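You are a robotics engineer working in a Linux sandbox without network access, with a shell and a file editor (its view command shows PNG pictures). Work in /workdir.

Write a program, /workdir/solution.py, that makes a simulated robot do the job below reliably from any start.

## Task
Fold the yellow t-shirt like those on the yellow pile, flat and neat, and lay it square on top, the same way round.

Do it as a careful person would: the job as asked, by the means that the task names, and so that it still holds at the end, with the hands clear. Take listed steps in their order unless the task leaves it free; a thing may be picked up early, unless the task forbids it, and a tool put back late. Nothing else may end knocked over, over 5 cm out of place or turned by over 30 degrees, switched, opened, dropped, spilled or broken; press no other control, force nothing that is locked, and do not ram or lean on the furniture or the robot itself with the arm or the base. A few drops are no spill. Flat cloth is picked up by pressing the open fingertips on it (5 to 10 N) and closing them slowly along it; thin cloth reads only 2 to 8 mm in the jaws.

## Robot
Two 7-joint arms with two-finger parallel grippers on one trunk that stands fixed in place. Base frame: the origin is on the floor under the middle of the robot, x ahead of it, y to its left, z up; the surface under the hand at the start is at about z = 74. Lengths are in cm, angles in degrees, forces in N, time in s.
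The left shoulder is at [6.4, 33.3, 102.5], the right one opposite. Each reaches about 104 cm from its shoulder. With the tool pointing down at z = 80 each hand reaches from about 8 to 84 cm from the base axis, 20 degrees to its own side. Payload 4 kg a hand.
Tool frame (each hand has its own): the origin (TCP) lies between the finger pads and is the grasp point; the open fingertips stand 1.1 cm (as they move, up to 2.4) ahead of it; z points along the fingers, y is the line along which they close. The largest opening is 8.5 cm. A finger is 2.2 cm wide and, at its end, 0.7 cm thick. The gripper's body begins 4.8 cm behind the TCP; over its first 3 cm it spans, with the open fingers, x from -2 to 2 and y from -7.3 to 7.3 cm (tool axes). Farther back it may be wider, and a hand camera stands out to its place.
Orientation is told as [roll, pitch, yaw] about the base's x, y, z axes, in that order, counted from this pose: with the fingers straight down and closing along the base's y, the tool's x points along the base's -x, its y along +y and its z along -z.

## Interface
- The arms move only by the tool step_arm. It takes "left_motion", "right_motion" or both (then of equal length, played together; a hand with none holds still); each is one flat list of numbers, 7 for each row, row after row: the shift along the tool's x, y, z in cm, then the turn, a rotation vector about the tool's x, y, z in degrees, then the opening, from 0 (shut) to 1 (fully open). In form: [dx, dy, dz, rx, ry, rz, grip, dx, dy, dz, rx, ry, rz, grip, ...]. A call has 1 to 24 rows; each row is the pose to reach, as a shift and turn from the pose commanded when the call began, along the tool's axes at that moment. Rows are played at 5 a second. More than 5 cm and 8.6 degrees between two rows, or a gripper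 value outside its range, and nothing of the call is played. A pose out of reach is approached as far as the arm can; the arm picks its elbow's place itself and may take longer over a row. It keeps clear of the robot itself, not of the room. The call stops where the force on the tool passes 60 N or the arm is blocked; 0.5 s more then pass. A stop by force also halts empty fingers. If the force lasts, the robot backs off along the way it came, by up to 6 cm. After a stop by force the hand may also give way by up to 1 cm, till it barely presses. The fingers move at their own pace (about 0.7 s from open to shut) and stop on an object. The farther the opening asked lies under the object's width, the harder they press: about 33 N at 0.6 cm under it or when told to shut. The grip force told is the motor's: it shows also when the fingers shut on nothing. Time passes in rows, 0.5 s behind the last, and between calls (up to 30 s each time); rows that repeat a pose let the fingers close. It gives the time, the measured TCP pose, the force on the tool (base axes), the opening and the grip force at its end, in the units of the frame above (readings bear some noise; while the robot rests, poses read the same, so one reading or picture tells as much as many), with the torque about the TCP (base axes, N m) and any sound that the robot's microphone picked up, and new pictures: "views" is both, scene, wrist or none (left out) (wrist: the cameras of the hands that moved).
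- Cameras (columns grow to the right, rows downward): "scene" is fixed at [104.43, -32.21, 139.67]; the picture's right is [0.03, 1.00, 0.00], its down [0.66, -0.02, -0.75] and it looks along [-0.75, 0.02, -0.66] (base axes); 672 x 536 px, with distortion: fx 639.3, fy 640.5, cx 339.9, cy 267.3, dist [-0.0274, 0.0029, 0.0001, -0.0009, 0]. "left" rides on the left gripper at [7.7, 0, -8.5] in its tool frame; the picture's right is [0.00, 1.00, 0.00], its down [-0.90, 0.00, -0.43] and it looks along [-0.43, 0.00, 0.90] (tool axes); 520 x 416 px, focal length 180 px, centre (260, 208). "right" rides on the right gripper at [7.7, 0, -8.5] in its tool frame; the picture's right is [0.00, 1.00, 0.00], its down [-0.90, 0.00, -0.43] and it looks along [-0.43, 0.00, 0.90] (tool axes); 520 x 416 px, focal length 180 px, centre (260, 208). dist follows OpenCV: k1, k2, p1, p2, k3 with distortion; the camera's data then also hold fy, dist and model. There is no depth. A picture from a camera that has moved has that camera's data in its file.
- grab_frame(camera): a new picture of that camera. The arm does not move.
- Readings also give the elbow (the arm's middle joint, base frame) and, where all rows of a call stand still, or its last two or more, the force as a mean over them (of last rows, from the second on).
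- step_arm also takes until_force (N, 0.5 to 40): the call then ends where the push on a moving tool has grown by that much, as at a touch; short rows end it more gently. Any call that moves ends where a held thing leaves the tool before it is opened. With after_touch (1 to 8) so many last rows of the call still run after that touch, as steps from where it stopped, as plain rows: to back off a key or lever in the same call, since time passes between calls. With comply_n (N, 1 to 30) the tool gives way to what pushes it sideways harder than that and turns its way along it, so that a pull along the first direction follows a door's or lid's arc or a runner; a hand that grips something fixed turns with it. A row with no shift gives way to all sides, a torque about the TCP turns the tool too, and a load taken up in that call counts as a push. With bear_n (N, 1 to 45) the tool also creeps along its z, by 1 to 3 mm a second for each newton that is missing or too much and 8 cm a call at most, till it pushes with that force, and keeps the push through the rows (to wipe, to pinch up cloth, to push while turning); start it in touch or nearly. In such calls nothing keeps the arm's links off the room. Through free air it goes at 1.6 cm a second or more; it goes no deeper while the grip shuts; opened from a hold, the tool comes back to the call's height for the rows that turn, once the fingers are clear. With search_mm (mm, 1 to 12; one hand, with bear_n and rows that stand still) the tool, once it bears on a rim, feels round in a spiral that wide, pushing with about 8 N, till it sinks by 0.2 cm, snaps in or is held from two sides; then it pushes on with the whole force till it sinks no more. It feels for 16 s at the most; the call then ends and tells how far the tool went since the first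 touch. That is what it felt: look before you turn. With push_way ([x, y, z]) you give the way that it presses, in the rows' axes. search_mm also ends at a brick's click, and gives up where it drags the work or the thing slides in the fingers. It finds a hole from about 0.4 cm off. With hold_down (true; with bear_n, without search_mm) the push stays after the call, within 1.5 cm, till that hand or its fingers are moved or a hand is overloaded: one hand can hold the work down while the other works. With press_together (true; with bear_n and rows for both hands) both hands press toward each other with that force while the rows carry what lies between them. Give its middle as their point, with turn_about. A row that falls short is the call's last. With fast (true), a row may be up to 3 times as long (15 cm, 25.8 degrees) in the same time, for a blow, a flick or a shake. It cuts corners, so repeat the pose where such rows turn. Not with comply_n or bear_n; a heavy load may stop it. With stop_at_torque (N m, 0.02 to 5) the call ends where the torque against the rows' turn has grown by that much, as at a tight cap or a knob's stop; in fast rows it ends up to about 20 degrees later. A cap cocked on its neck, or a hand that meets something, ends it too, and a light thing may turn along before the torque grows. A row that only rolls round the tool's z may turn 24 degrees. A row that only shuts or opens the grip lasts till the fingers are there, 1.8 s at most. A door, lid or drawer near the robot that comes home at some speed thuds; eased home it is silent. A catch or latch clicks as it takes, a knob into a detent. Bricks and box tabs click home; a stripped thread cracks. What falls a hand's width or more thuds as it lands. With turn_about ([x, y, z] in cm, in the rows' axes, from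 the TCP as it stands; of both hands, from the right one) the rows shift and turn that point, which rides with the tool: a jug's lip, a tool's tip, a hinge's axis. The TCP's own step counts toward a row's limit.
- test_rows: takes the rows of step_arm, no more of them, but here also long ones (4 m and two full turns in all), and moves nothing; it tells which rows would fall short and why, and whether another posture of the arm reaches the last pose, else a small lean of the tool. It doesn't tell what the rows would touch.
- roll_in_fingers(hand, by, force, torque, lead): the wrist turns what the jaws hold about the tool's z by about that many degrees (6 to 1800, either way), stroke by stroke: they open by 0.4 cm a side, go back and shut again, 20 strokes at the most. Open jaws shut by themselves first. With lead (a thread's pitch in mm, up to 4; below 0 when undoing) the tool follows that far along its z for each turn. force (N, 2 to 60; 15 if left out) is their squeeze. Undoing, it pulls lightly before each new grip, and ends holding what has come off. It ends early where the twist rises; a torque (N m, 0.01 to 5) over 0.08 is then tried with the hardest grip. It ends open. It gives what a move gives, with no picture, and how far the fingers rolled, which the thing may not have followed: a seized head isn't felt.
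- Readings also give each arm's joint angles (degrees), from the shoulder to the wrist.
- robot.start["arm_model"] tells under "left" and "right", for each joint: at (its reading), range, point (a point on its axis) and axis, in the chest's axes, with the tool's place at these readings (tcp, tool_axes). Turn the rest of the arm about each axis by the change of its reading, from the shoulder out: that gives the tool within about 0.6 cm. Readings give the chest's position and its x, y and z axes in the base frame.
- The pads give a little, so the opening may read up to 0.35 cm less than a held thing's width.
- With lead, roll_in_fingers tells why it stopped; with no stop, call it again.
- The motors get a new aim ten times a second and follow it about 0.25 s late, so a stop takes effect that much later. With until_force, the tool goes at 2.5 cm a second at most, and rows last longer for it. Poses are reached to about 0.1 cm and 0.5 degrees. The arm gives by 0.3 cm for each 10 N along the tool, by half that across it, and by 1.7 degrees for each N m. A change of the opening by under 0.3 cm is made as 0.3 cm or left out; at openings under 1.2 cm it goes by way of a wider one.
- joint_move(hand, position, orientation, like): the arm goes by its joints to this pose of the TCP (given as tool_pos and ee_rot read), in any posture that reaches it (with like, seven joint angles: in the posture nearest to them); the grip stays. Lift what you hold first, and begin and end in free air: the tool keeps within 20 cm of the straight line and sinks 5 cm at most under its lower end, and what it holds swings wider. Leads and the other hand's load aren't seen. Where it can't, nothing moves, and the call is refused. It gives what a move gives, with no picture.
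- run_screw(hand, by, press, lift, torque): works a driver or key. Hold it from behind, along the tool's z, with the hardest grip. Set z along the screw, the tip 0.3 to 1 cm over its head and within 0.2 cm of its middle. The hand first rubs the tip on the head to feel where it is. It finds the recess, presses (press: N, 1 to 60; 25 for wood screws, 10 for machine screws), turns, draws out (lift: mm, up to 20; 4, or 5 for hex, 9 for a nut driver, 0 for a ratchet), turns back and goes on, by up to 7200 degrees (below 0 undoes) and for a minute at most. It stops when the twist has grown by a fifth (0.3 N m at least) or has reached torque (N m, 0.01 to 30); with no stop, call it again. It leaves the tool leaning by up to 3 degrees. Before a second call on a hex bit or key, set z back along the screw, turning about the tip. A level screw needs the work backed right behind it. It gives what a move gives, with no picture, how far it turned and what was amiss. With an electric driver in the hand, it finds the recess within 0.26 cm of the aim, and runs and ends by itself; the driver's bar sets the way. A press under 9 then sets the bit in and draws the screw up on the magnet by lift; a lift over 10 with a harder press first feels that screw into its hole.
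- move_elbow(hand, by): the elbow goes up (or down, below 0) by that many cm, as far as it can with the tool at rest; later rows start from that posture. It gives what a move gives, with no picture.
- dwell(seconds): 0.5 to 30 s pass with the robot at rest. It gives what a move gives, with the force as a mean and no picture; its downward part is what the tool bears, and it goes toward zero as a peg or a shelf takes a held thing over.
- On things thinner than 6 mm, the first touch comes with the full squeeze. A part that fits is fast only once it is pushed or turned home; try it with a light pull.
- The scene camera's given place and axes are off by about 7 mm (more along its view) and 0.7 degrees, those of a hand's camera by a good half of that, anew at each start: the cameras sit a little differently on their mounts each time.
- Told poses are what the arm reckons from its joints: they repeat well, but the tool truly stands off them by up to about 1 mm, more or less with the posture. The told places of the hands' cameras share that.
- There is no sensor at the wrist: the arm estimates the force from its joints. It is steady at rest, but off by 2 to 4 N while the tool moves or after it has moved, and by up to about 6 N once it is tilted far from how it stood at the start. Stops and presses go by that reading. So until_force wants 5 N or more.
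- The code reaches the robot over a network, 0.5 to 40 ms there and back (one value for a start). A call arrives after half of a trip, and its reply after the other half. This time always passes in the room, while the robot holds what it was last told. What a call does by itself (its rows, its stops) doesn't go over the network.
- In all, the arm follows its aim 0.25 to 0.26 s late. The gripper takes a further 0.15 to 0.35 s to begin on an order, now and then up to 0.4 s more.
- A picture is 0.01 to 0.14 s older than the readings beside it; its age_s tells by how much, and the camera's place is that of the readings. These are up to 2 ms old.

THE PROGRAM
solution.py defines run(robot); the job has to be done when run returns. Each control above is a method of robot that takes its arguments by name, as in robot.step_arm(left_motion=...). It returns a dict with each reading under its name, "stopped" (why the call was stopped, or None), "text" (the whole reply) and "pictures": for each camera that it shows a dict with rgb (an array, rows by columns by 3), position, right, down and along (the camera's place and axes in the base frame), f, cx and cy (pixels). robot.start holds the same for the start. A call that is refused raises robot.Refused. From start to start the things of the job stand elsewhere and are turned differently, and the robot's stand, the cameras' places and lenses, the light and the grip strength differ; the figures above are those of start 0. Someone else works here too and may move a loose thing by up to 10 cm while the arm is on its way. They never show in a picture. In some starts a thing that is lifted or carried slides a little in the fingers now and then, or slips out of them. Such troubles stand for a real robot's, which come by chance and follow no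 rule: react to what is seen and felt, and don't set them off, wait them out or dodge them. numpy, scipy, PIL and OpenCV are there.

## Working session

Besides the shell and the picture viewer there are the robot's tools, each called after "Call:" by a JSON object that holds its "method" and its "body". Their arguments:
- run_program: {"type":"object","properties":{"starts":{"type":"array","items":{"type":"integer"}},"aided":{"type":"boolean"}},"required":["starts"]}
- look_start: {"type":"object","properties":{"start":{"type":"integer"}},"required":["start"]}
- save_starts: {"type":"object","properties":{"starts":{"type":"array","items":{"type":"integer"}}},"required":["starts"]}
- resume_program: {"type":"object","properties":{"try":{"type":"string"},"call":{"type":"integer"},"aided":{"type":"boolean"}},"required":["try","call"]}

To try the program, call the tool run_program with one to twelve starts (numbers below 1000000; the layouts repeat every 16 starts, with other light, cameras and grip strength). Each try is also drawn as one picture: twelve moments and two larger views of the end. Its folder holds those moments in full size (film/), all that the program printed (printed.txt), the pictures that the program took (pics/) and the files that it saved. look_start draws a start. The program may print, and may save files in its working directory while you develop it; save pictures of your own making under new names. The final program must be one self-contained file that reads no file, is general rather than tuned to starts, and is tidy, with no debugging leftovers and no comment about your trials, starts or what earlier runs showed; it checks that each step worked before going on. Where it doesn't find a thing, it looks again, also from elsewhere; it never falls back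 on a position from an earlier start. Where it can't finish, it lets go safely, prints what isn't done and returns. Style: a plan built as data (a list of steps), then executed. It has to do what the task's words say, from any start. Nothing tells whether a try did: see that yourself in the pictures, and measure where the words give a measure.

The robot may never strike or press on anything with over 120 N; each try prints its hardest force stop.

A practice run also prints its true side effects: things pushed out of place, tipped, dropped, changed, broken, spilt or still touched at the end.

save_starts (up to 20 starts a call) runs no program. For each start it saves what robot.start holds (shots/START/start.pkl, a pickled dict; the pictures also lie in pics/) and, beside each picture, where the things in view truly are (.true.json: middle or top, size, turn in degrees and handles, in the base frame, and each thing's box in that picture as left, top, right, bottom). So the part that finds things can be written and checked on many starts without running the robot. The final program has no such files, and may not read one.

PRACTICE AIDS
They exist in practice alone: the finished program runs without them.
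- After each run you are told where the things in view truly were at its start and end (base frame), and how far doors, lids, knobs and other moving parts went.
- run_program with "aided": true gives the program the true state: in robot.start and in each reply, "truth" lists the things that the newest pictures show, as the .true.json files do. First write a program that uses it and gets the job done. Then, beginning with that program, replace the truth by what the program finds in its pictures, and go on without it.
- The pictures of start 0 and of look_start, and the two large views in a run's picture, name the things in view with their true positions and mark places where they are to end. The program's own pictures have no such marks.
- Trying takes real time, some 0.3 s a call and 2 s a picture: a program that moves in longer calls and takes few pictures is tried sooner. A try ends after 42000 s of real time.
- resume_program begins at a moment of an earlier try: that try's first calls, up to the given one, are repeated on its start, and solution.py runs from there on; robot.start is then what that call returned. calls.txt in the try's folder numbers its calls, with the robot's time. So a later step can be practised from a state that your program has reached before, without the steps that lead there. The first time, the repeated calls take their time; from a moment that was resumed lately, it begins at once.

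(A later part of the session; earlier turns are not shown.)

```bash
cd /workdir; sed -n 360,700p dev/d_job.py
```

```text
def reaching(frames, stations):
    """A cost for the arms reaching the stations in these frames."""
    return sum(effort(hand, frames.at(*at), height) for *ats, height in stations for hand, at in zip(HANDS, ats))


class Job(Hands):
    """The steps of the plan."""

    def __init__(self, robot):
        super().__init__(robot)
        self.place = self.spot = self.parking = self.waiting = None
        self.shirt = self.view = self.trail = self.edges = None
        self.at_hem = set()                     # the hands that hold a corner of the hem

    def rank(self, frames, stations, needs, cost, count):
        """The best frames to work in and their costs, by reach, by the room on the table and between the arms."""
        cost = (cost + reaching(frames, stations) / 3 + cramping(frames, needs, lambda xy: ROOM.read(self.room, xy))
                + 2 * cramping(frames, needs, lambda xy: ROOM.read(self.inside, xy), 3))
        best = np.argsort(cost)[:count]
        frames = Frame(frames.origin[best], frames.up[best])
        return frames, cost[best] + sum(crowding(frames.at(*left), frames.at(*right), height) for left, right, height in stations) / 3

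    def best_frame(self, frames, stations, needs, cost):
        frames, cost = self.rank(frames, stations, needs, cost + cramping(frames, needs, self.pile_gap), 200)
        log(f'   best frame cost {cost.min():.1f}')  #dev
        return Frame(frames.origin[np.argmin(cost)], frames.up[np.argmin(cost)])

    def frames(self, y, turns):
        """Frames with the point (0, y) anywhere on the table's near part, their collars turned so far from straight in."""
        points = ROOM.xy[::4, ::4][(self.inside[::4, ::4] > 2) & (self.room[::4, ::4] > 3)]
        points = points[apart(points, SHOULDER["left"][:2]) < 110]
        ups = np.tile(way(angle(self.into) + turns), (len(points), 1))
        return Frame(np.repeat(points, len(turns), 0) - y * ups, ups)

    def parkings(self):
        """Places for the pile where both hands reach over it, and their costs."""
        centres = ROOM.xy[::3, ::3][self.inside[::3, ::3] > 8]
        centres = np.r_[[self.pile.origin], centres[apart(centres, self.pile.origin) < 45]]
        pile, (x, y) = Frame(centres, self.pile.up), self.pile.own(centres)
        corners = np.array([pile.at(*corner) for corner in CORNERS * self.half])
        cost = (reaching(pile, PILE_STATIONS) + over(26 - apart(pile.at(0, -self.half[1] - 3.3), SHOULDER["right"][:2])) ** 2 / 12
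                + over(14 - ROOM.read(self.inside, centres)) ** 2 / 6 + (over(3 - ROOM.read(self.room, corners)) ** 2).sum(0)
                + np.hypot(x, y) / 15 + 1.5 * (np.hypot(x, y) > 0) + (np.minimum(np.abs(x), np.abs(y)) > np.hypot(x, y) / 5))
        best = np.argsort(cost)[:200]
        return centres[best], cost[best]

    def choose_places(self):
        """Chooses where to spread the shirt, where the pile takes it, and where the pile waits until then."""
        self.view = self.shirt_view(self.shots[-1], self.pile.origin + 25 * left_of(self.into), 60, 1.5)
        self.place = self.view.centre
        spots, spot_cost = self.rank(self.frames(LENGTH / 2, np.arange(0, 151, 5)), FLAT_STATIONS, FLAT_ROOM, 0, 2000)
        centres, parking_cost = self.parkings()
        parked = Frame(centres, self.pile.up)
        early = (cramping(spots, FLAT_ROOM, lambda xy: self.pile_gap(xy[:, None], parked))
                 + over(2 - self.pile_gap(self.view.rim[::6, None], parked).min(0)) ** 2 / 2)
        late = cramping(spots, FLAT_ROOM, self.pile_gap)[:, None] + 0.5 + early / 20
        cost = spot_cost[:, None] + parking_cost + np.minimum(early, late)
        best = spot, parking = np.unravel_index(np.argmin(cost), cost.shape)
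        self.spot, self.parking = Frame(spots.origin[spot], spots.up[spot]), centres[parking]
        self.waiting = self.parking if early[best] < late[best] else self.pile.origin
        log(f'   PLACES spot {self.uv(self.spot.at(0, 22))} up {wrap(angle(self.spot.up) - angle(self.into)):.0f} cost {spot_cost[spot]:.1f}; pile {self.uv(self.pile.origin)} up {wrap(angle(self.pile.up) - angle(self.into)):.0f} to {self.uv(self.parking)} own {r1(self.pile.own(self.parking))} cost {parking_cost[parking]:.1f} lean {lean_needed("left", parked.at(LINE, -9.5)[parking], 7.5)}; early {early[best]:.1f} late {late[best]:.1f}')  #dev

    def uv(self, p): return r1([(p - SHOULDER["left"][:2]) @ -left_of(self.into), p @ self.into - self.edge])  #dev
  #dev
    def clear_place(self):
        self.move_pile(self.waiting, self.view)

    def look_at_shirt(self, height=52, level=0.4):
        self.view = self.shirt_view(self.look(self.place, height), self.place, height=level)
        return self.view

    def find_shirt(self):
        for attempt in range(5):
            place = self.place if attempt == 0 else self.spot.at(0, LENGTH / 2) + 20 * (attempt - 1) / 3 * way(120 * attempt)
            with suppress(Setback):
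                view = self.shirt_view(self.look(place, 40 if attempt == 0 else 55), place, 60)
                self.place = view.centre
                return view if apart(view.centre, place) < 8 else self.look_at_shirt(46)
        raise Setback("the shirt is not on the table")

    def take_tip(self):
        """The right hand takes the heap's sharpest tip, or its own shoulder of a shirt that lies open."""
        view = self.find_shirt()
        scores = view.sharpness()
        if view.area(view.mask) > 850:
            scores = -apart(view.rim, view.fit_spread(self.spot.up)[0].at(8 if view.face_up else -8, LENGTH)) / 20
        point, inward = view.grip(scores - over(effort("right", view.rim) - 2) / 10 - over(5 - self.free(view.rim)) / 30
                                  - over(1.5 - ROOM.read(self.inside, view.rim)))
        view.draw(f'v{self.calls:03d}_tip', self.spot, marks=[point]); self.tell(self.spot)  #dev
        self.at_hem = set()
        self.pinch({"right": Grip(point + 1.8 * inward, inward, opening=3.5)}, clear=2.5)

    def draw_out(self):
        """Hangs the shirt from one hand and draws it out on the table; the other hand takes its far end."""
        holder = self.holding()[0]
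        taker = other(holder)
        first, last = (self.spot.at(-10, 47), self.spot.at(-2, -3))[::1 if holder == "right" else -1]
        top, tail = above(first, 52), first + 0.22 * (last - first)
        self.place = self.spot.at(0, LENGTH / 2)
        self.go({holder: (above(self.tip(holder)[:2], np.clip(self.tip(holder)[2] - TABLE_Z + 14, 0, 52)),)},
                {holder: (top, tool(bearing(holder, top)))}, {"rows": 2}, {holder: (above(last, 11), tool(bearing(holder, last)))})
        self.check_hold([holder])
        self.travel({taker: view_pose(taker, tail, 30)})
        view = self.shirt_view(self.picture(taker), tail, 24)
        point, inward = view.grip(apart(view.rim, last))
        view.draw(f'v{self.calls:03d}_tail', self.spot, marks=[point]); self.tell(self.spot)  #dev
        if effort(taker, point) > 50 or ROOM.read(self.inside, point) < 0:
            raise Setback("the shirt's far end is out of reach")
        self.at_hem = {holder if holder in self.at_hem else taker}
        self.pinch({taker: Grip(point + 1.8 * inward, inward, opening=3.5)})

    def open_out(self):
        """Lays the shirt by its diagonal, which bares the other corner of the hem; the hand at the shoulder takes that."""
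        (keeper,) = self.at_hem
        taker, span = other(keeper), self.tauten(12)
        x, y, turn = (a.ravel() for a in np.meshgrid(np.arange(-14, 23, 3), np.arange(14, 42, 3), np.arange(-70, 31, 10)))
        frame = self.best_frame(Frame(self.spot.at(x, y), way(angle(-self.spot.up) + turn)), DIAGONAL_STATIONS + [CORNER_STATION[keeper]],
                                DIAGONAL_ROOM, np.hypot(x - 10, y - 26) / 15 + np.abs(turn + 20) / 30)
        ends = {"left": frame.at(span / 2, 0), "right": frame.at(-span / 2, 0)}
        held, along = ends[keeper], unit(ends[taker] - ends[keeper])
        self.lay(ends, frame.up, ramp(27, 7), 1.3, LOOSE)
        self.let_go({taker: -frame.up})
        place = held + 17 * along + 17 * frame.up
        view = self.shirt_view(self.look(place, 44, taker), place)
        point, inward = view.grip(view.rim @ (0.94 * frame.up - 0.34 * along) - 9 * over(apart(view.rim, held) - 34))
        view.draw(f'v{self.calls:03d}_corner', self.spot, marks=[point]); self.tell(self.spot); log('   corner', r1(self.spot.own(point)), round(apart(point, held), 1))  #dev
        if apart(point, held) < 16 or ROOM.read(self.inside, point) < 0 or effort(taker, point) > 50:
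            raise Setback("the hem's other corner does not show")
        self.at_hem = set(HANDS)
        self.pinch({taker: Grip(point + 2 * inward, inward, opening=3.5)})

    def lay_flat(self):
        """Lays the shirt, held by its hem or by its shoulders, face up on the working place."""
        span = self.tauten(14)
        y, self.trail = (3.5, self.spot.up) if self.at_hem else (LENGTH - 5, -self.spot.up)
        self.lay({"left": self.spot.at(-span / 2, y), "right": self.spot.at(span / 2, y)}, self.trail, ramp(LENGTH - 3.5, 8), 0.9, LOOSE)
        self.let_go({hand: -1.5 * self.trail for hand in HANDS})
        self.place = self.spot.at(0, LENGTH / 2)

    def end_grips(self, hem):
        """Grips on the corners of the hem or on the shoulders, and a cost for laying the shirt by them."""
        view, out = self.view, -self.shirt.up if hem else self.shirt.up
        x, y = self.shirt.own(view.rim)
        grips = {}
        for hand, side in zip(HANDS, (-x, x) if view.face_up else (x, -x)):
            scores = np.minimum(side, BODY + 2) - y if hem else y + 0.6 * side - 3 * over(side - 14)
            point, inward = view.grip(scores - 9 * over(1 - ROOM.read(self.inside, view.rim)))
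            grips[hand] = Grip(point + 2.3 * inward, inward, facing(left_of(out)), 3.0)
        left, right = (grips[hand].place for hand in HANDS)
        return grips, (effort("left", left) / 3 + effort("right", right) / 3 + crowding(left, right) / 3 - 2 * out @ self.trail
                       + over(24 - apart(left, right)) / 4 + over(abs(wrap(angle(right - left) - angle(self.spot.right))) - 110))

    def lies_flat(self, misfit, slack):
        """Whether the shirt lies face up, with its upper half spread and its lower half roughly so."""
        view, upper = self.view, flat_shape()[1] > 15
        log(f'[{self.calls}] t={self.state["clock"]} FLAT top {np.abs(misfit[upper]).mean():.2f} max {np.abs(misfit[upper]).max():.1f} low {np.abs(misfit[~upper]).mean():.2f} wrinkles {view.wrinkles(self.shirt, 2 * BODY, 20, 39):.2f} area {view.area(view.mask):.0f} print {view.area(view.print):.0f} at {r1(self.shirt.own(view.emblem))} middle {r1(self.spot.own(self.shirt.at(0, 22)))} turn {wrap(angle(self.shirt.up) - angle(self.spot.up)):.0f}'); view.draw(f'v{self.calls:03d}_flat', self.shirt, flat_shape()); self.tell(self.shirt)  #dev
        return view.area(view.print) > 76 and slack > max(
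            np.abs(misfit[upper]).mean() / 0.6, np.abs(misfit[upper]).max() / 1.6, np.abs(misfit[~upper]).mean() / 2,
            apart(self.shirt.at(0, PRINT), view.emblem) / 1.5, view.wrinkles(self.shirt, 2 * BODY, 20, 39) / 0.25,
            abs(wrap(angle(self.shirt.up) - angle(self.spot.up))) / 45)

    def spread(self):
        """Lays the shirt again, by shoulders and hem in turn, until it lies flat."""
        for count in range(6):
            self.shirt, misfit = self.look_at_shirt().fit_spread(self.spot.up)
            if self.lies_flat(misfit, 1 + 0.1 * count):
                return
            if self.state["clock"] > MOST_SECONDS: break  #dev
            hem = min((True, False), key=lambda hem: self.end_grips(hem)[1])
            grips, cost = self.end_grips(hem)
            log(f'   next by hem {hem} costs {self.end_grips(True)[1]:.1f} {self.end_grips(False)[1]:.1f} grips', r1([self.shirt.own(g.place) for g in grips.values()]))  #dev
            if cost > 12 or count == 5 or self.view.area(self.view.mask) < 750:
                break
            self.at_hem = set(HANDS) if hem else set()
            self.pinch(grips)
            self.lay_flat()
        raise Setback("the shirt does not come to lie flat")

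    def halved_place(self):
        """Where the halved shirt is to lie: clear of the pile, and turned so that the left hand twists little to and from there."""
        def twist(frame, *held):
            return angle(frame.up) - bearing("left", frame.at(*held))

        frames, parked = self.frames(33, np.arange(-30, 101, 5)), Frame(self.parking, self.pile.up)
        cost = (cramping(frames, HALVED_ROOM, lambda xy: self.pile_gap(xy, parked) - 2)
                + (wrap(twist(frames, -BODY, HALF) - twist(self.shirt, -BODY, HALF)) / 75) ** 2
                + (wrap(twist(frames, LINE, HALF) - twist(parked, LINE, -9.5)) / 45) ** 2
                + apart(frames.at(0, 33), self.place) / 40 + lean_needed("right", frames.at(LINE, 42), 0).clip(0) / 8)
        return self.best_frame(frames, HALVED_STATIONS, HALVED_ROOM, cost)

    def fold_half(self):
        """Hangs the shirt by the middles of its sides and lays it down, the hem's half underneath."""
        flat, self.shirt, self.at_hem = self.shirt, self.halved_place(), set()
        middle = flat.at(0, flat.own(self.view.emblem)[1] - PRINT + V['half'])
        headings = facing(way(angle(flat.right) - 0.35 * wrap(angle(self.shirt.up) - angle(flat.up))))
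        grips = {hand: Grip(middle + out * (min(self.view.extent(middle, out), BODY + 1) - 1.7), -out, headings)
                 for hand, out in zip(HANDS, (-flat.right, flat.right))}
        log('   HALVED at', self.uv(self.shirt.at(0, 33)), 'up', round(wrap(angle(self.shirt.up) - angle(self.into))))  #dev
        self.pinch(grips)
        span = self.tauten(6)
        self.place, self.trail = self.shirt.at(0, 33), self.shirt.up
        self.lay({"left": self.shirt.at(-span / 2, HALF), "right": self.shirt.at(span / 2, HALF)}, self.trail, ramp(LENGTH - HALF, 4), 1.1, LAYING)
        self.let_go({hand: -V['hsweep'] * self.trail for hand in HANDS})
        self.see_halved()

    def see_halved(self):
        """Finds the halved shirt's axes from its fold and its print, and checks that it lies well."""
        view = self.look_at_shirt(40, 0.6)
        if view.area(view.print) < 50:
            raise Setback("the halved shirt does not show its print")
        fold, _, misfit = view.fit(lambda: both_sides(((1, 0), (13, 0), 6)), Frame(view.emblem - (PRINT - HALF) * self.shirt.up, self.shirt.up))
        x, y = fold.own(view.grid.xy[view.print])
        self.shirt = shirt = Frame(fold.at(x.mean(), y.max() - EARS), fold.up)
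        self.place, near = shirt.at(0, 33), EARS - y.max()
        far = [view.extent(shirt.at(at, 0), shirt.up) for at in (-13, LINE, -LINE, 13)]
        sides = [view.extent(shirt.at(0, near + 2), out) for out in (-shirt.right, shirt.right)]
        self.edges = near, far[1], max(LENGTH - 0.3, far[1], far[2])
        log(f'[{self.calls}] t={self.state["clock"]} HALVED near {near:.1f} far {r1(far)} sides {r1(sides)} crooked {np.abs(misfit).mean():.2f} wrinkles {view.wrinkles(shirt, WIDTH + 2, near + 1, 39):.2f} print {view.area(view.print):.0f}'); view.draw(f'v{self.calls:03d}_halved', shirt, flat_shape()); self.tell(shirt)  #dev
        if (abs(near - HALF) > 2.2 or min(far) < 40 or max(far) > LENGTH + 3 or min(sides) < BODY - 3
                or np.abs(misfit).mean() > 0.8 or view.wrinkles(shirt, WIDTH + 2, near + 1, 39) > 0.3):
            raise Setback("the halves do not lie neatly on each other")

    def fetch_pile(self):
        """Measures the pile anew, for someone may have moved it, and slides it into the reach of both hands."""
        before = self.pile
        self.measure_pile(before)
        if apart(self.pile.origin, before.origin) > 3:
            self.home = Frame(self.home.origin + self.pile.origin - before.origin, self.home.up)
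        self.move_pile(self.parking, self.view, 3)

    def take_halved(self):
        """Pinches both ends of the line of a side fold; at the collar the outer finger gathers the hem as well."""
        self.see_halved()
        shirt, (near, far, _) = self.shirt, self.edges
        turn = angle(shirt.up) - angle(self.pile.up)
        planned = self.stances({hand: above(self.pile.at(*at), self.top + 1.5) for hand, at in zip(HANDS, PILE_STATIONS[0])},
                               {"left": facing(self.pile.up)[:1], "right": facing(self.pile.right if V['step'] else self.pile.up)}, LAYING)
        outer, inner = far + V['outer'], min(far, LENGTH - 1.3) - V['inner']
        opening = max(3.2, outer - inner)
        right = Grip(shirt.at(LINE, outer - opening / 2), -shirt.up, [heading_of(planned["right"]) + turn], opening, V['step'], 0.27)
        if not V['step']:  #dev
            right = Grip(shirt.at(LINE - 0.8, min(far, 42.6) - 1.5), -shirt.up, [heading_of(planned["right"]) + turn], V['inner'], 0, 0.27)  #dev
        self.pinch({"left": Grip(shirt.at(LINE - 0.8, near + 1.9), shirt.up, [heading_of(planned["left"]) + turn]), "right": right}, rest=0.6)

    def stack(self):
        """Lays the hanging shirt on the pile in a zigzag, which folds both of its sides under."""
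        near, _, far = self.edges
        ends = {hand: self.pile.at(LINE, self.shirt.own(self.tip(hand)[:2])[1] - (near + far) / 2) for hand in HANDS}
        log('   held at', r1([self.shirt.own(self.tip(h)[:2]) for h in HANDS]), 'middle', round((near + far) / 2, 1))  #dev
        self.lay(ends, self.pile.right, ZIGZAG, V['rest'], LAYING, self.top, 2.5)
        self.picture('scene')  #dev
        self.let_go({"left": -V['lsweep'] * self.pile.right, "right": V['rsweep'] * self.pile.up if V['step'] else -V['lsweep'] * self.pile.right})

    def check_stack(self):
        pile, (near, _, far) = self.pile, self.edges
        view = self.pile_view(self.measure_pile(pile), pile.origin, self.top + 1)
        self.overlap, self.pile = np.array(pile.own(self.pile.origin)), pile
        x, y = pile.own(view.rim)
        px, py = pile.own(view.grid.xy[view.print]) if view.face_up else (np.zeros(1), np.zeros(1))
        log(f'[{self.calls}] t={self.state["clock"]} ON PILE x {r1([x.min(), x.max()])} y {r1([y.min(), y.max()])} half {r1(self.half)} print off {px.mean():.1f} {py.max() - EARS + (near + far) / 2:.1f} wrinkles {view.wrinkles(pile, 16, -10, 6):.2f} overlap {r1(self.overlap)}'); view.draw(f'v{self.calls:03d}_stacked', Frame(pile.at(0, -20), pile.up), (CORNERS * self.half + (0, 20)).T); self.tell(pile); self.picture('left')  #dev

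    def recover(self):
        """After a setback: opens the hands and clears them, but for one from which the shirt hangs; tells whether there is one."""
        carriers = [hand for hand in self.holding() if self.tip(hand)[2] > TABLE_Z + 9][-1:]
        empty = [hand for hand in HANDS if hand not in carriers]
        self.let_go({hand: np.zeros(2) for hand in empty})
        if self.into is not None:
            self.withdraw({hand: self.rest_pose(hand) for hand in empty})
        return bool(carriers)

    def put_down(self):
        """Lays down what a hand still holds, and clears both hands."""
        for hand in self.holding():
            top, end = above(self.spot.at(-4, 42), 50), above(self.spot.at(-8, 10), 6)
            self.go({hand: (above(self.tip(hand)[:2], 45),)}, {hand: (top, tool(bearing(hand, top)))}, {hand: (end, tool(bearing(hand, end)))})
            self.let_go({hand: np.zeros(2)})
        self.withdraw({hand: self.rest_pose(hand) for hand in HANDS})


# Each step: what it achieves, how, and the step to go back to when it does not work out.
PLAN = [
    ("map the table", Job.survey, "map the table"),
    ("find the pile", Job.find_pile, "map the table"),
    ("choose the working place", Job.choose_places, "map the table"),
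    ("clear the working place", Job.clear_place, "clear the working place"),
    ("pick up the shirt", Job.take_tip, "pick up the shirt"),
    ("draw the shirt out", Job.draw_out, "pick up the shirt"),
    ("open the shirt out", Job.open_out, "pick up the shirt"),
    ("lay the shirt by its hem", Job.lay_flat, "pick up the shirt"),
    ("spread the shirt face up", Job.spread, "pick up the shirt"),
    ("fold the shirt in half", Job.fold_half, "spread the shirt face up"),
    ("bring the pile in reach of both hands", Job.fetch_pile, "bring the pile in reach of both hands"),
    ("take the halved shirt", Job.take_halved, "spread the shirt face up"),
    ("fold the shirt's sides onto the pile", Job.stack, "pick up the shirt"),
    ("check the shirt on the pile", Job.check_stack, "pick up the shirt"),
    ("put the pile back", Job.return_pile, "put the pile back"),
]
WHILE_HANGING = "draw the shirt out"            # the step to go on with when the shirt hangs from one hand
MOST_SETBACKS, MOST_SECONDS = 6, 250


def run(robot):
    variants(robot)  #dev
    job, names = Job(robot), [name for name, _, _ in PLAN]
    step = setbacks = 0
    while step < len(PLAN):
        name, action, fallback = PLAN[step]
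        log(f'== {name} t={job.state["clock"]} call {job.calls}')  #dev
        try:
            action(job)
            if step > 3: job.picture('scene')  #dev
            step += 1
        except (Setback, ValueError, IndexError, KeyError, TypeError) as trouble:
            if not isinstance(trouble, Setback): import traceback; log(traceback.format_exc())  #dev
            print(f"Could not {name}: {trouble}.")
            log('   SETBACK', trouble); job.show('setback'); job.picture('scene')  #dev
            for _ in range(3):
                with suppress(Setback):
                    fallback = WHILE_HANGING if job.recover() else fallback
                    break
            step, setbacks = names.index(fallback), setbacks + 1
            if setbacks > MOST_SETBACKS or job.state["clock"] > MOST_SECONDS:
                break
    undone = names[step:]
    if undone and job.home is not None:
        with suppress(Setback):
            job.put_down()
            job.return_pile()
            undone.pop()
    print("Not done: " + "; ".join(undone) + "." if undone else "The shirt lies folded on the pile.")
    log('END', job.state['clock'], undone)  #dev
```

```bash
cd /workdir; cat dev/mock.py; cat dev/mockrun.py; cat dev/mall.sh; cat dev/world.py; ls; ls runs 2>/dev/null | tail
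```

```text
"""Kinematic stand-in for the robot: checks row limits, reach and joint ranges."""
import numpy as np, pickle, copy
from scipy.spatial.transform import Rotation as Rot
R0=np.diag([-1.,1,-1])
class Refused(Exception): pass
class Kin:
    def __init__(s,m,chest):
        s.q0=np.radians(m['at']); s.P=np.array(m['point'])+chest; s.A=np.array(m['axis'],float); s.A/=np.linalg.norm(s.A,axis=1)[:,None]
        s.t=np.array(m['tcp'])+chest; s.R=Rot.from_matrix(np.array(m['tool_axes']).T).as_matrix(); s.lim=np.radians(m['range'])
    def fk(s,q):
        R=np.eye(3); t=np.zeros(3); P=[];A=[]
        Q=Rot.from_rotvec(s.A*(q-s.q0)[:,None]).as_matrix()
        for i in range(7):
            P.append(R@s.P[i]+t); A.append(R@s.A[i])
            t=t+R@(s.P[i]-Q[i]@s.P[i]); R=R@Q[i]
        return R@s.t+t,R@s.R,np.array(P),np.array(A)
    def ik(s,q,p,R,it=30):
        q=q.copy()
        for k in range(it):
            t,Q,P,A=s.fk(q)
            e=np.r_[(p-t)/30,Rot.from_matrix(R@Q.T).as_rotvec()]
            J=np.vstack([np.cross(A,t-P).T/30,A.T])
            Ji=J.T@np.linalg.inv(J@J.T+2e-3*np.eye(6))
            dq=Ji@e
            if k<2: dq+=(np.eye(7)-Ji@J)@(-0.05*q*np.array([0,0,1,0,1,0,0.3]))
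            dq*=min(1,0.3/np.abs(dq).max())
            q=np.clip(q+dq,s.lim[:,0],s.lim[:,1])
            if k>2 and np.abs(e).max()<5e-4: break
        t,Q,P,A=s.fk(q)
        return q,np.linalg.norm(p-t),np.degrees(Rot.from_matrix(R@Q.T).magnitude())
class Mock:
    Refused=Refused
    def __init__(s,start,world=None):
        import json
        s.start=pickle.load(open(f'/workdir/shots/{start}/start.pkl','rb'))
        seen={}
        for c in ['scene','left','right']:
            for t in json.load(open(f'/workdir/shots/{start}/pics/000_{c}.true.json'))['things']:
                t.pop('box',None); seen[json.dumps(t)]=t
        s.start['truth']=list(seen.values())
        s.K={h:Kin(s.start['arm_model'][h],np.array(s.start['chest position'])) for h in('left','right')}
        s.q={h:s.K[h].q0.copy() for h in s.K}; s.w={h:8.5 for h in s.K}; s.t=0; s.short=0; s.world=world; s.calls=0; s.mingap=99; s.near={}; s.film=[]
    def pose(s,h): return s.K[h].fk(s.q[h])[:2]
    def reply(s,stopped=None):
        s.calls+=1
        r={'stopped':stopped,'text':'','clock':round(s.t,1),'pictures':{},'truth':s.world.truth() if s.world else s.start['truth']}
        for h in s.K:
            p,R,P,A=s.K[h].fk(s.q[h])
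            r[h+'_tool_pos']=[float(v) for v in p.round(2)]; r[h+'_ee_rot']=[float(v) for v in Rot.from_matrix(R@R0).as_euler('xyz',degrees=True).round(1)]
            r[h+'_force']=r[h+'_mean force']=[0,0,round(s.push(h),1)]; r[h+'_width']=s.world.width(h,s.w[h]) if s.world else max(s.w[h],0.4); r[h+'_joint angles']=[float(v) for v in np.degrees(s.q[h]).round(1)]; r[h+'_elbow']=list(P[3]); r[h+'_grasp_force']=0
        return r
    def push(s,h):
        p,R=s.pose(h); sn=0.637-(8.5-s.w[h])/2/5.715; t=p+R[:,2]*(1.1+5.715*(np.sqrt(1-sn*sn)-0.771)); z=t[2]-1.1*abs(R[2,0])-(s.w[h]/2+.7)*abs(R[2,1])
        g=s.world.ground(np.array([[t[0],t[1],99.]]))[0]+.3 if s.world else 74.4
        box=p-8*R[:,2]-6.2*R[:,0]; cam=p-8.5*R[:,2]+9*R[:,0]
        if g>70 and min(box[2],cam[2])<74.7: print('  MOCK: gripper body at the table',h)
        F=max(0,(g-z)*20)
        if F>30: print(f'  MOCK: {h} presses {F:.0f} N call {s.calls+1}')
        return F
    def gap(s):
        pts={}
        for h in s.K:
            p,R,P,A=s.K[h].fk(s.q[h]); c=[P[1],P[3],P[5],p-5*R[:,2]]
            pts[h]=np.vstack([np.linspace(c[i],c[i+1],10) for i in range(3)])
        return np.linalg.norm(pts['left'][:,None]-pts['right'][None],axis=2).min()
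    def step_arm(s,left_motion=None,right_motion=None,fast=False,until_force=None,views=None,bear_n=None,**kw):
        M={h:np.array(m,float).reshape(-1,7) for h,m in(('left',left_motion),('right',right_motion)) if m is not None}
        n={len(m) for m in M.values()}; assert len(n)==1; n=n.pop(); assert 1<=n<=24
        k=3 if fast else 1; P0={h:s.pose(h) for h in M}
        for h,m in M.items():
            assert np.isfinite(m).all()
            d=np.linalg.norm(np.diff(np.vstack([np.zeros(3),m[:,:3]]),axis=0),axis=1)
            Rs=Rot.from_rotvec(np.vstack([np.zeros(3),m[:,3:6]]),degrees=True); a=np.degrees((Rs[:-1].inv()*Rs[1:]).magnitude())
            if d.max()>5*k or a.max()>8.6*k or m[:,6].min()<0 or m[:,6].max()>1: raise Refused(f'row too far {d.max():.1f} {a.max():.1f}')
        stopped=None; creep={h:0 for h in M}
        for i in range(n):
            qs={h:s.q[h].copy() for h in M}
            for h,m in M.items():
                creep[h]+=.4*(bool(bear_n) and s.push(h)<3); p=P0[h][0]+P0[h][1]@(m[i,:3]+[0,0,creep[h]]); R=P0[h][1]@Rot.from_rotvec(m[i,3:6],degrees=True).as_matrix()
                s.q[h],ep,er=s.K[h].ik(s.q[h],p,R); s.w[h]=8.5*m[i,6]
                if ep>0.5 or er>2:
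                    print(f'  MOCK: {h} row {i+1}/{n} short by {ep:.1f} cm {er:.0f} deg at {p.round()} q={np.degrees(s.q[h]).round()}'); s.short+=1; stopped='short'
                if s.push(h)>(until_force or 1e9)/2: stopped='the force on the tool changed by as much as was asked'
            if until_force and s.world and len(s.world.held)==2 and s.world.taut(s): stopped='taut'
            s.t+=max(0.2,max(np.degrees(np.abs(s.q[h]-qs[h]).max()) for h in M)/50)
            g=s.gap(); s.mingap=min(s.mingap,g)
            if g<13: s.near[s.calls+1]=min(s.near.get(s.calls+1,99),round(g))
            if s.world: s.world.step(s)
            if stopped: break
        s.t+=0.5
        if s.world: s.world.step(s); s.world.step(s); s.film.append(s.world.top())
        return s.reply(stopped)
    def joint_move(s,hand,position,orientation,like):
        print('  MOCK: joint_move',hand); s.q[hand]=s.K[hand].ik(np.radians(like),np.array(position),Rot.from_euler('xyz',orientation,degrees=True).as_matrix()@R0,200)[0]; s.t+=4; return s.reply()
    def move_elbow(s,hand,by): s.t+=1; return s.reply()
    def dwell(s,seconds): s.t+=seconds; return s.reply()
    def test_rows(s,**kw): return s.reply()
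    def grab_frame(s,camera):
        r=s.reply()
        if camera=='scene': r['pictures']={'scene':s.start['pictures']['scene']}; return r
        p,R=s.pose(camera)
        cam=dict(position=p+R@[7.7,0,-8.5],right=R[:,1],down=R@[-.902,0,-.431],along=R@[-.431,0,.902],f=180.5,cx=260.,cy=208.)
        cam['rgb']=s.world.render(cam) if s.world else np.zeros((416,520,3),np.uint8)
        r['pictures']={camera:cam}; return r
import sys,runpy,os,numpy as np,cv2
sys.path.insert(0,'/workdir/dev'); from mock import Mock; from world import World
exec(open('/workdir/dev/ortho.py').read())
for k in map(int,sys.argv[1:]):
    os.makedirs(f'/tmp/mr/{k}',exist_ok=True); os.chdir(f'/tmp/mr/{k}')
    m=Mock(k%16); m.world=World(m,Table(*front_edge(list(m.start['pictures'].values()))),k); m.start['truth']=m.world.truth()
    try: runpy.run_path('/workdir/solution.py')['run'](m)
    finally:
        print(k,'time',round(m.t),'calls',m.calls,'short',m.short,'gap',round(m.mingap),m.near)
        F=[f for i,f in enumerate(m.film) if i==0 or np.abs(f.astype(int)-m.film[i-1]).mean()>.25]
        while len(F)%5: F.append(F[0]*0)
        cv2.imwrite(f'/tmp/mr/{k}/film.png',np.vstack([np.hstack(F[i:i+5]) for i in range(0,len(F),5)])[...,::-1])
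cd /workdir
(OMP_NUM_THREADS=1 python3 dev/mockrun.py 0 1 2 3 4 5 6 7 > /tmp/o1 2>&1 & OMP_NUM_THREADS=1 python3 dev/mockrun.py 8 9 10 11 12 13 14 15 > /tmp/o2 2>&1; wait); cat /tmp/o1 /tmp/o2 | uniq -w 22 | cut -c1-170
for k in $(seq 0 15); do echo $k $(grep -ho "PLACES.*" /tmp/mr/$k/log.txt | cut -c8-) pushes $(grep -c "   push " /tmp/mr/$k/log.txt) $(grep -o "roll -\?[1-9][0-9]* lean" /tmp/mr/$k/log.txt | cut -d' ' -f2) $(grep "TIGHT\|FLIP" /tmp/mr/$k/log.txt | sed 's/TIGHT /T/'); done
"""Crude single-layer cloth for the mock (no self-collision): checks logic and directions only."""
import numpy as np, cv2, json
from scipy.spatial import Delaunay
HALF=[(0,0),(15.7,0),(15.7,29.5),(22,27.4),(26,35.6),(14.2,41.9),(5.3,44.8),(3,43.3),(0,42.8)]
POLY=np.array(HALF+[(-x,y) for x,y in HALF[-2:0:-1]])
class World:
    def __init__(s,m,T,seed=0,flat=None):
        s.T=T; s.rng=np.random.default_rng(seed); tr=m.start['truth']
        s.piles=[t for t in tr if t['name'].startswith('folded')]; s.pile=max(s.piles,key=lambda t:t['centre'][2])
        sh=[t for t in tr if t['name']=='yellow t-shirt'][0]; c=np.array(sh['centre']); s.uL=T.uv(c)[0]-39
        B=np.vstack([np.linspace(a,b,max(1,round(np.linalg.norm(b-a)/2.4)),endpoint=False) for a,b in zip(POLY,np.roll(POLY,-1,0))])
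        G=np.array([(x+1.2*(j%2),y) for j,y in enumerate(np.arange(0,46,2.1)) for x in np.arange(-27.6,27,2.4)])
        P32=POLY.astype(np.float32); G=G[[cv2.pointPolygonTest(P32,tuple(map(float,g)),True)>1.2 for g in G]]
        s.X=X=np.vstack([B,G]); F=Delaunay(X).simplices
        s.F=F=F[[cv2.pointPolygonTest(P32,tuple(map(float,X[f].mean(0))),True)>0.2 for f in F]]
        E=np.unique(np.sort(np.vstack([F[:,[0,1]],F[:,[1,2]],F[:,[0,2]]]),1),axis=0)
        cols=[]; 
        for e in E[s.rng.permutation(len(E))]:
            for used,l in cols:
                if e[0] not in used and e[1] not in used: used|=set(e); l.append(e); break
            else: cols.append((set(e),[e]))
        s.cols=[(np.array(l)[:,0],np.array(l)[:,1],np.linalg.norm(X[np.array(l)[:,0]]-X[np.array(l)[:,1]],axis=1)) for _,l in cols]
        D=np.linalg.norm(X[:,None]-X[None],axis=2); s.D=D
        s.bi,s.bj=np.where(np.triu((D>3.6)&(D<5.2))); s.bl=D[s.bi,s.bj]
        nk=(np.array(sh['neck'])-c)[:2]; nk/=np.linalg.norm(nk); R=np.array([[nk[1],-nk[0]],nk])
        Y=X-[0,22]; r=np.linalg.norm(Y,axis=1)[:,None]; k=.36+.2*np.exp(-np.linalg.norm(X-[5.3,44.8],axis=1)[:,None]/5)
        s.P=np.c_[c[:2]+(Y*k)@R,76+2*np.sin(X[:,0]*.8)*np.cos(X[:,1]*.7)]
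        s.V=s.P*0; s.held={}; s.layer=np.zeros(len(X)); s.k=0; s.last={}; s.frozen=True
        if flat is not None: s.P=flat(X); s.frozen=False
        s.key=[int(np.argmin(np.linalg.norm(X-p,axis=1))) for p in ((-15.7,0),(15.7,0),(26,35.6),(-26,35.6),(0,42.8))]
    def ground(s,P):
        uv=s.T.uv(P); g=np.where(uv[:,1]>1.2,74.1,1.0); g=np.where(P[:,2]<71,1.0,g)
        c=np.array(s.pile['centre']); a=np.radians(s.pile['yaw']); d=P[:,:2]-c[:2]
        on=(np.abs(d@[np.cos(a),np.sin(a)])<9.6)&(np.abs(d@[-np.sin(a),np.cos(a)])<11.6)&(P[:,2]>78)
        return np.where(on,80.3,g)
    def step(s,m):
        tips={}
        for h in('left','right'):
            p,R=m.pose(h); tips[h]=t=p+R[:,2]*2.0
            if m.w[h]<0.6 and h not in s.held:
                d=np.linalg.norm((s.P-t)*[1,1,.4],axis=1); i=np.where(d<min(2.4,d.min()+.9))[0]
                i=np.where(np.linalg.norm(s.X-[6,43.5],axis=1)<1.8)[0] if s.frozen else i; s.held[h]=(i,(s.P[i]-t)*(0 if s.frozen else .5)); s.frozen&=len(i)==0
        if len(s.held)==2 and min(m.w.values())>1.0 and all(len(v[0]) for v in s.held.values()) and tips['left'][2]<78:
            a,b=(s.X[s.held[h][0]].mean(0) for h in('left','right')); ta,tb=tips['left'][:2],tips['right'][:2]
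            if abs(a[1]-b[1])<6 and abs(a[0]-b[0])>18 and a[0]<b[0]:
                r=(tb-ta)/np.linalg.norm(tb-ta); u=np.array([-r[1],r[0]]); y0=(a[1]+b[1])/2; Y=s.X[:,1]-y0
                halved=15<y0<29
                if halved: Y=np.abs(s.X[:,1]-22.0)-0.3
                s.P=np.c_[(ta+tb)/2+np.outer(s.X[:,0]-(a[0]+b[0])/2,r)+np.outer(Y,u),74.1+0.2*halved*(s.X[:,1]>22)]; s.V*=0; s.layer[:]=0; s.held={}
        for h in('left','right'):
            if m.w[h]>1.5: s.held.pop(h,None)
        c=np.array(s.pile['centre']); a=np.radians(s.pile['yaw']); ex=np.array([np.cos(a),np.sin(a)]); ey=np.array([-ex[1],ex[0]]); t=tips['right']; d=t[:2]-c[:2]
        if t[2]<77 and abs(d@ex)<10.55 and abs(d@ey)<12.55 and 'right' in s.last:
            mv=np.r_[(t-s.last['right'])[:2],0]; s.P[s.P[:,2]>80]+=mv
            for q in s.piles: q['centre']=(np.array(q['centre'])+mv).round(2).tolist()
        if s.frozen or (not s.held and np.abs(s.V).max()<2): s.last=tips; return
        n=18; dt=.02; P=s.P
        for k in range(n):
            s.V=s.V*.93; s.V[:,2]-=981*dt*.8; Q=P+s.V*dt; g=s.ground(P); pen=np.maximum(g-Q[:,2],0)
            d=Q[s.bj]-Q[s.bi]; l=np.linalg.norm(d,axis=1)+1e-9; c=d*(np.minimum(l-s.bl,0)/l*.004)[:,None]
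            for a in range(3): Q[:,a]+=np.bincount(s.bi,c[:,a],len(Q))-np.bincount(s.bj,c[:,a],len(Q))
            for it in range(4):
                for h,(i,off) in s.held.items():
                    if len(i):
                        t=s.last.get(h,tips[h])+(tips[h]-s.last.get(h,tips[h]))*(k+1)/n; Q[i]=t+off
                        r=Q-t; l=np.linalg.norm(r,axis=1)+1e-9; L=s.D[i].min(0)+1.2; Q-=r*(np.maximum(l-L,0)/l)[:,None]
                for i,j,L in s.cols:
                    d=Q[j]-Q[i]; l=np.sqrt((d*d).sum(1))+1e-9; c=d*((l-L)/l*.5)[:,None]; Q[i]+=c; Q[j]-=c
            on=Q[:,2]<g; d=(Q-P)[:,:2]; l=np.linalg.norm(d,axis=1)+1e-9
            Q[:,:2]-=d*(on*np.minimum(1,.7*np.maximum(pen,g-Q[:,2])/l))[:,None]; Q[:,2]=np.maximum(Q[:,2],g)
            s.V=(Q-P)/dt; P=Q
        s.P=P; s.k+=1; s.layer[P[:,2]>g+.8]=s.k; s.last=tips
    def taut(s,m):
        i,j=(s.held[h][0] for h in('left','right'))
        return len(i)*len(j)>0 and np.linalg.norm(s.last['left']-s.last['right'])>np.linalg.norm(s.X[i].mean(0)-s.X[j].mean(0))+.5
    def truth(s):
        K=s.P[s.key].round(1).tolist()
        return [{'name':'yellow t-shirt','centre':s.P.mean(0).round(1).tolist(),'own_corners':K[:4],'neck':K[4],'corners':K[:4],'top_z':s.P[:,2].max(),'lies_open':0}]+s.piles
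    def width(s,h,w): return 0.46 if h in s.held and len(s.held[h][0]) else w
    def paint(s,im,cam,P,X,F,order):
        d=P-cam['position']; z=d@cam['along']; uv=np.c_[d@cam['right'],d@cam['down']]/np.maximum(z,.1)[:,None]*cam['f']+[cam['cx'],cam['cy']]
        for f in F[order]:
            if z[f].min()<3: continue
            n=np.cross(P[f[1]]-P[f[0]],P[f[2]]-P[f[0]]); e1,e2=X[f[1]]-X[f[0]],X[f[2]]-X[f[0]]
            front=(n@(cam['position']-P[f[0]]))*(e1[0]*e2[1]-e1[1]*e2[0])>0; c=X[f].mean(0); col=(200,160,50)
            if front and (np.hypot(c[0],c[1]-26)<5 or np.hypot(abs(c[0])-3.6,c[1]-30.8)<1.7): col=(130,88,55)
            if front and np.hypot(c[0],c[1]-23.8)<2.1: col=(220,205,175)
            cv2.fillConvexPoly(im,(uv[f]*16).astype(np.int32),col,cv2.LINE_8,4)
    def render(s,cam):
        x,y=np.meshgrid((np.arange(520)-260)/180.5,(np.arange(416)-208)/180.5)
        d=cam['along']+x[...,None]*cam['right']+y[...,None]*cam['down']; t=(74-cam['position'][2])/np.minimum(d[...,2],-1e-3)
        uv=s.T.uv(cam['position']+t[...,None]*d); im=np.zeros((416,520,3),np.uint8)+np.uint8([80,76,70])
        im[(uv[...,1]>1.2)&(uv[...,1]<78)&(uv[...,0]>s.uL-26)&(uv[...,0]<s.uL+104)]=(120,160,135)
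        im[(uv[...,1]>9)&(uv[...,1]<42)&(uv[...,0]>s.uL-24)&(uv[...,0]<s.uL)]=(40,70,160)
        c=np.array(s.pile['centre']); a=np.radians(s.pile['yaw']); ex=np.array([np.cos(a),np.sin(a),0]); ey=np.array([-ex[1],ex[0],0])
        X=s.X.copy(); F=s.F[(np.abs(X[s.F].mean(1)[:,0])<9.9)&(X[s.F].mean(1)[:,1]>21.4)]; X[:,0]=X[:,0].clip(-8.6,8.6); X[:,1]=X[:,1].clip(22.8,43.8)
        for z in (74.5,76,77.5,79,80.2): s.paint(im,cam,np.array([c[0],c[1],z])+X[:,:1]*ex+(X[:,1:]-33.35)*ey,s.X,F,np.arange(len(F)))
        s.paint(im,cam,s.P+[0,0,.2],s.X,s.F,np.argsort(s.layer[s.F].mean(1)+s.P[s.F,2].mean(1)))
        im[335:]=25; im[240:,:180]=25; im[240:,340:]=25
        return cv2.GaussianBlur(im,(0,0),.6)
    def top(s):
        cam=dict(position=s.T.at(15,25,75),right=s.T.u,down=-s.T.v,along=np.array([0,0,-1.]),f=180.5,cx=260,cy=208)
        return s.render(cam)[130:290,120:400]
dev
pics
runs
shots
solution.py
start0
009_start30
009_start31
010_start2
010_start3
010_start5
010_start8
011_start2
011_start3
011_start5
011_start8
```

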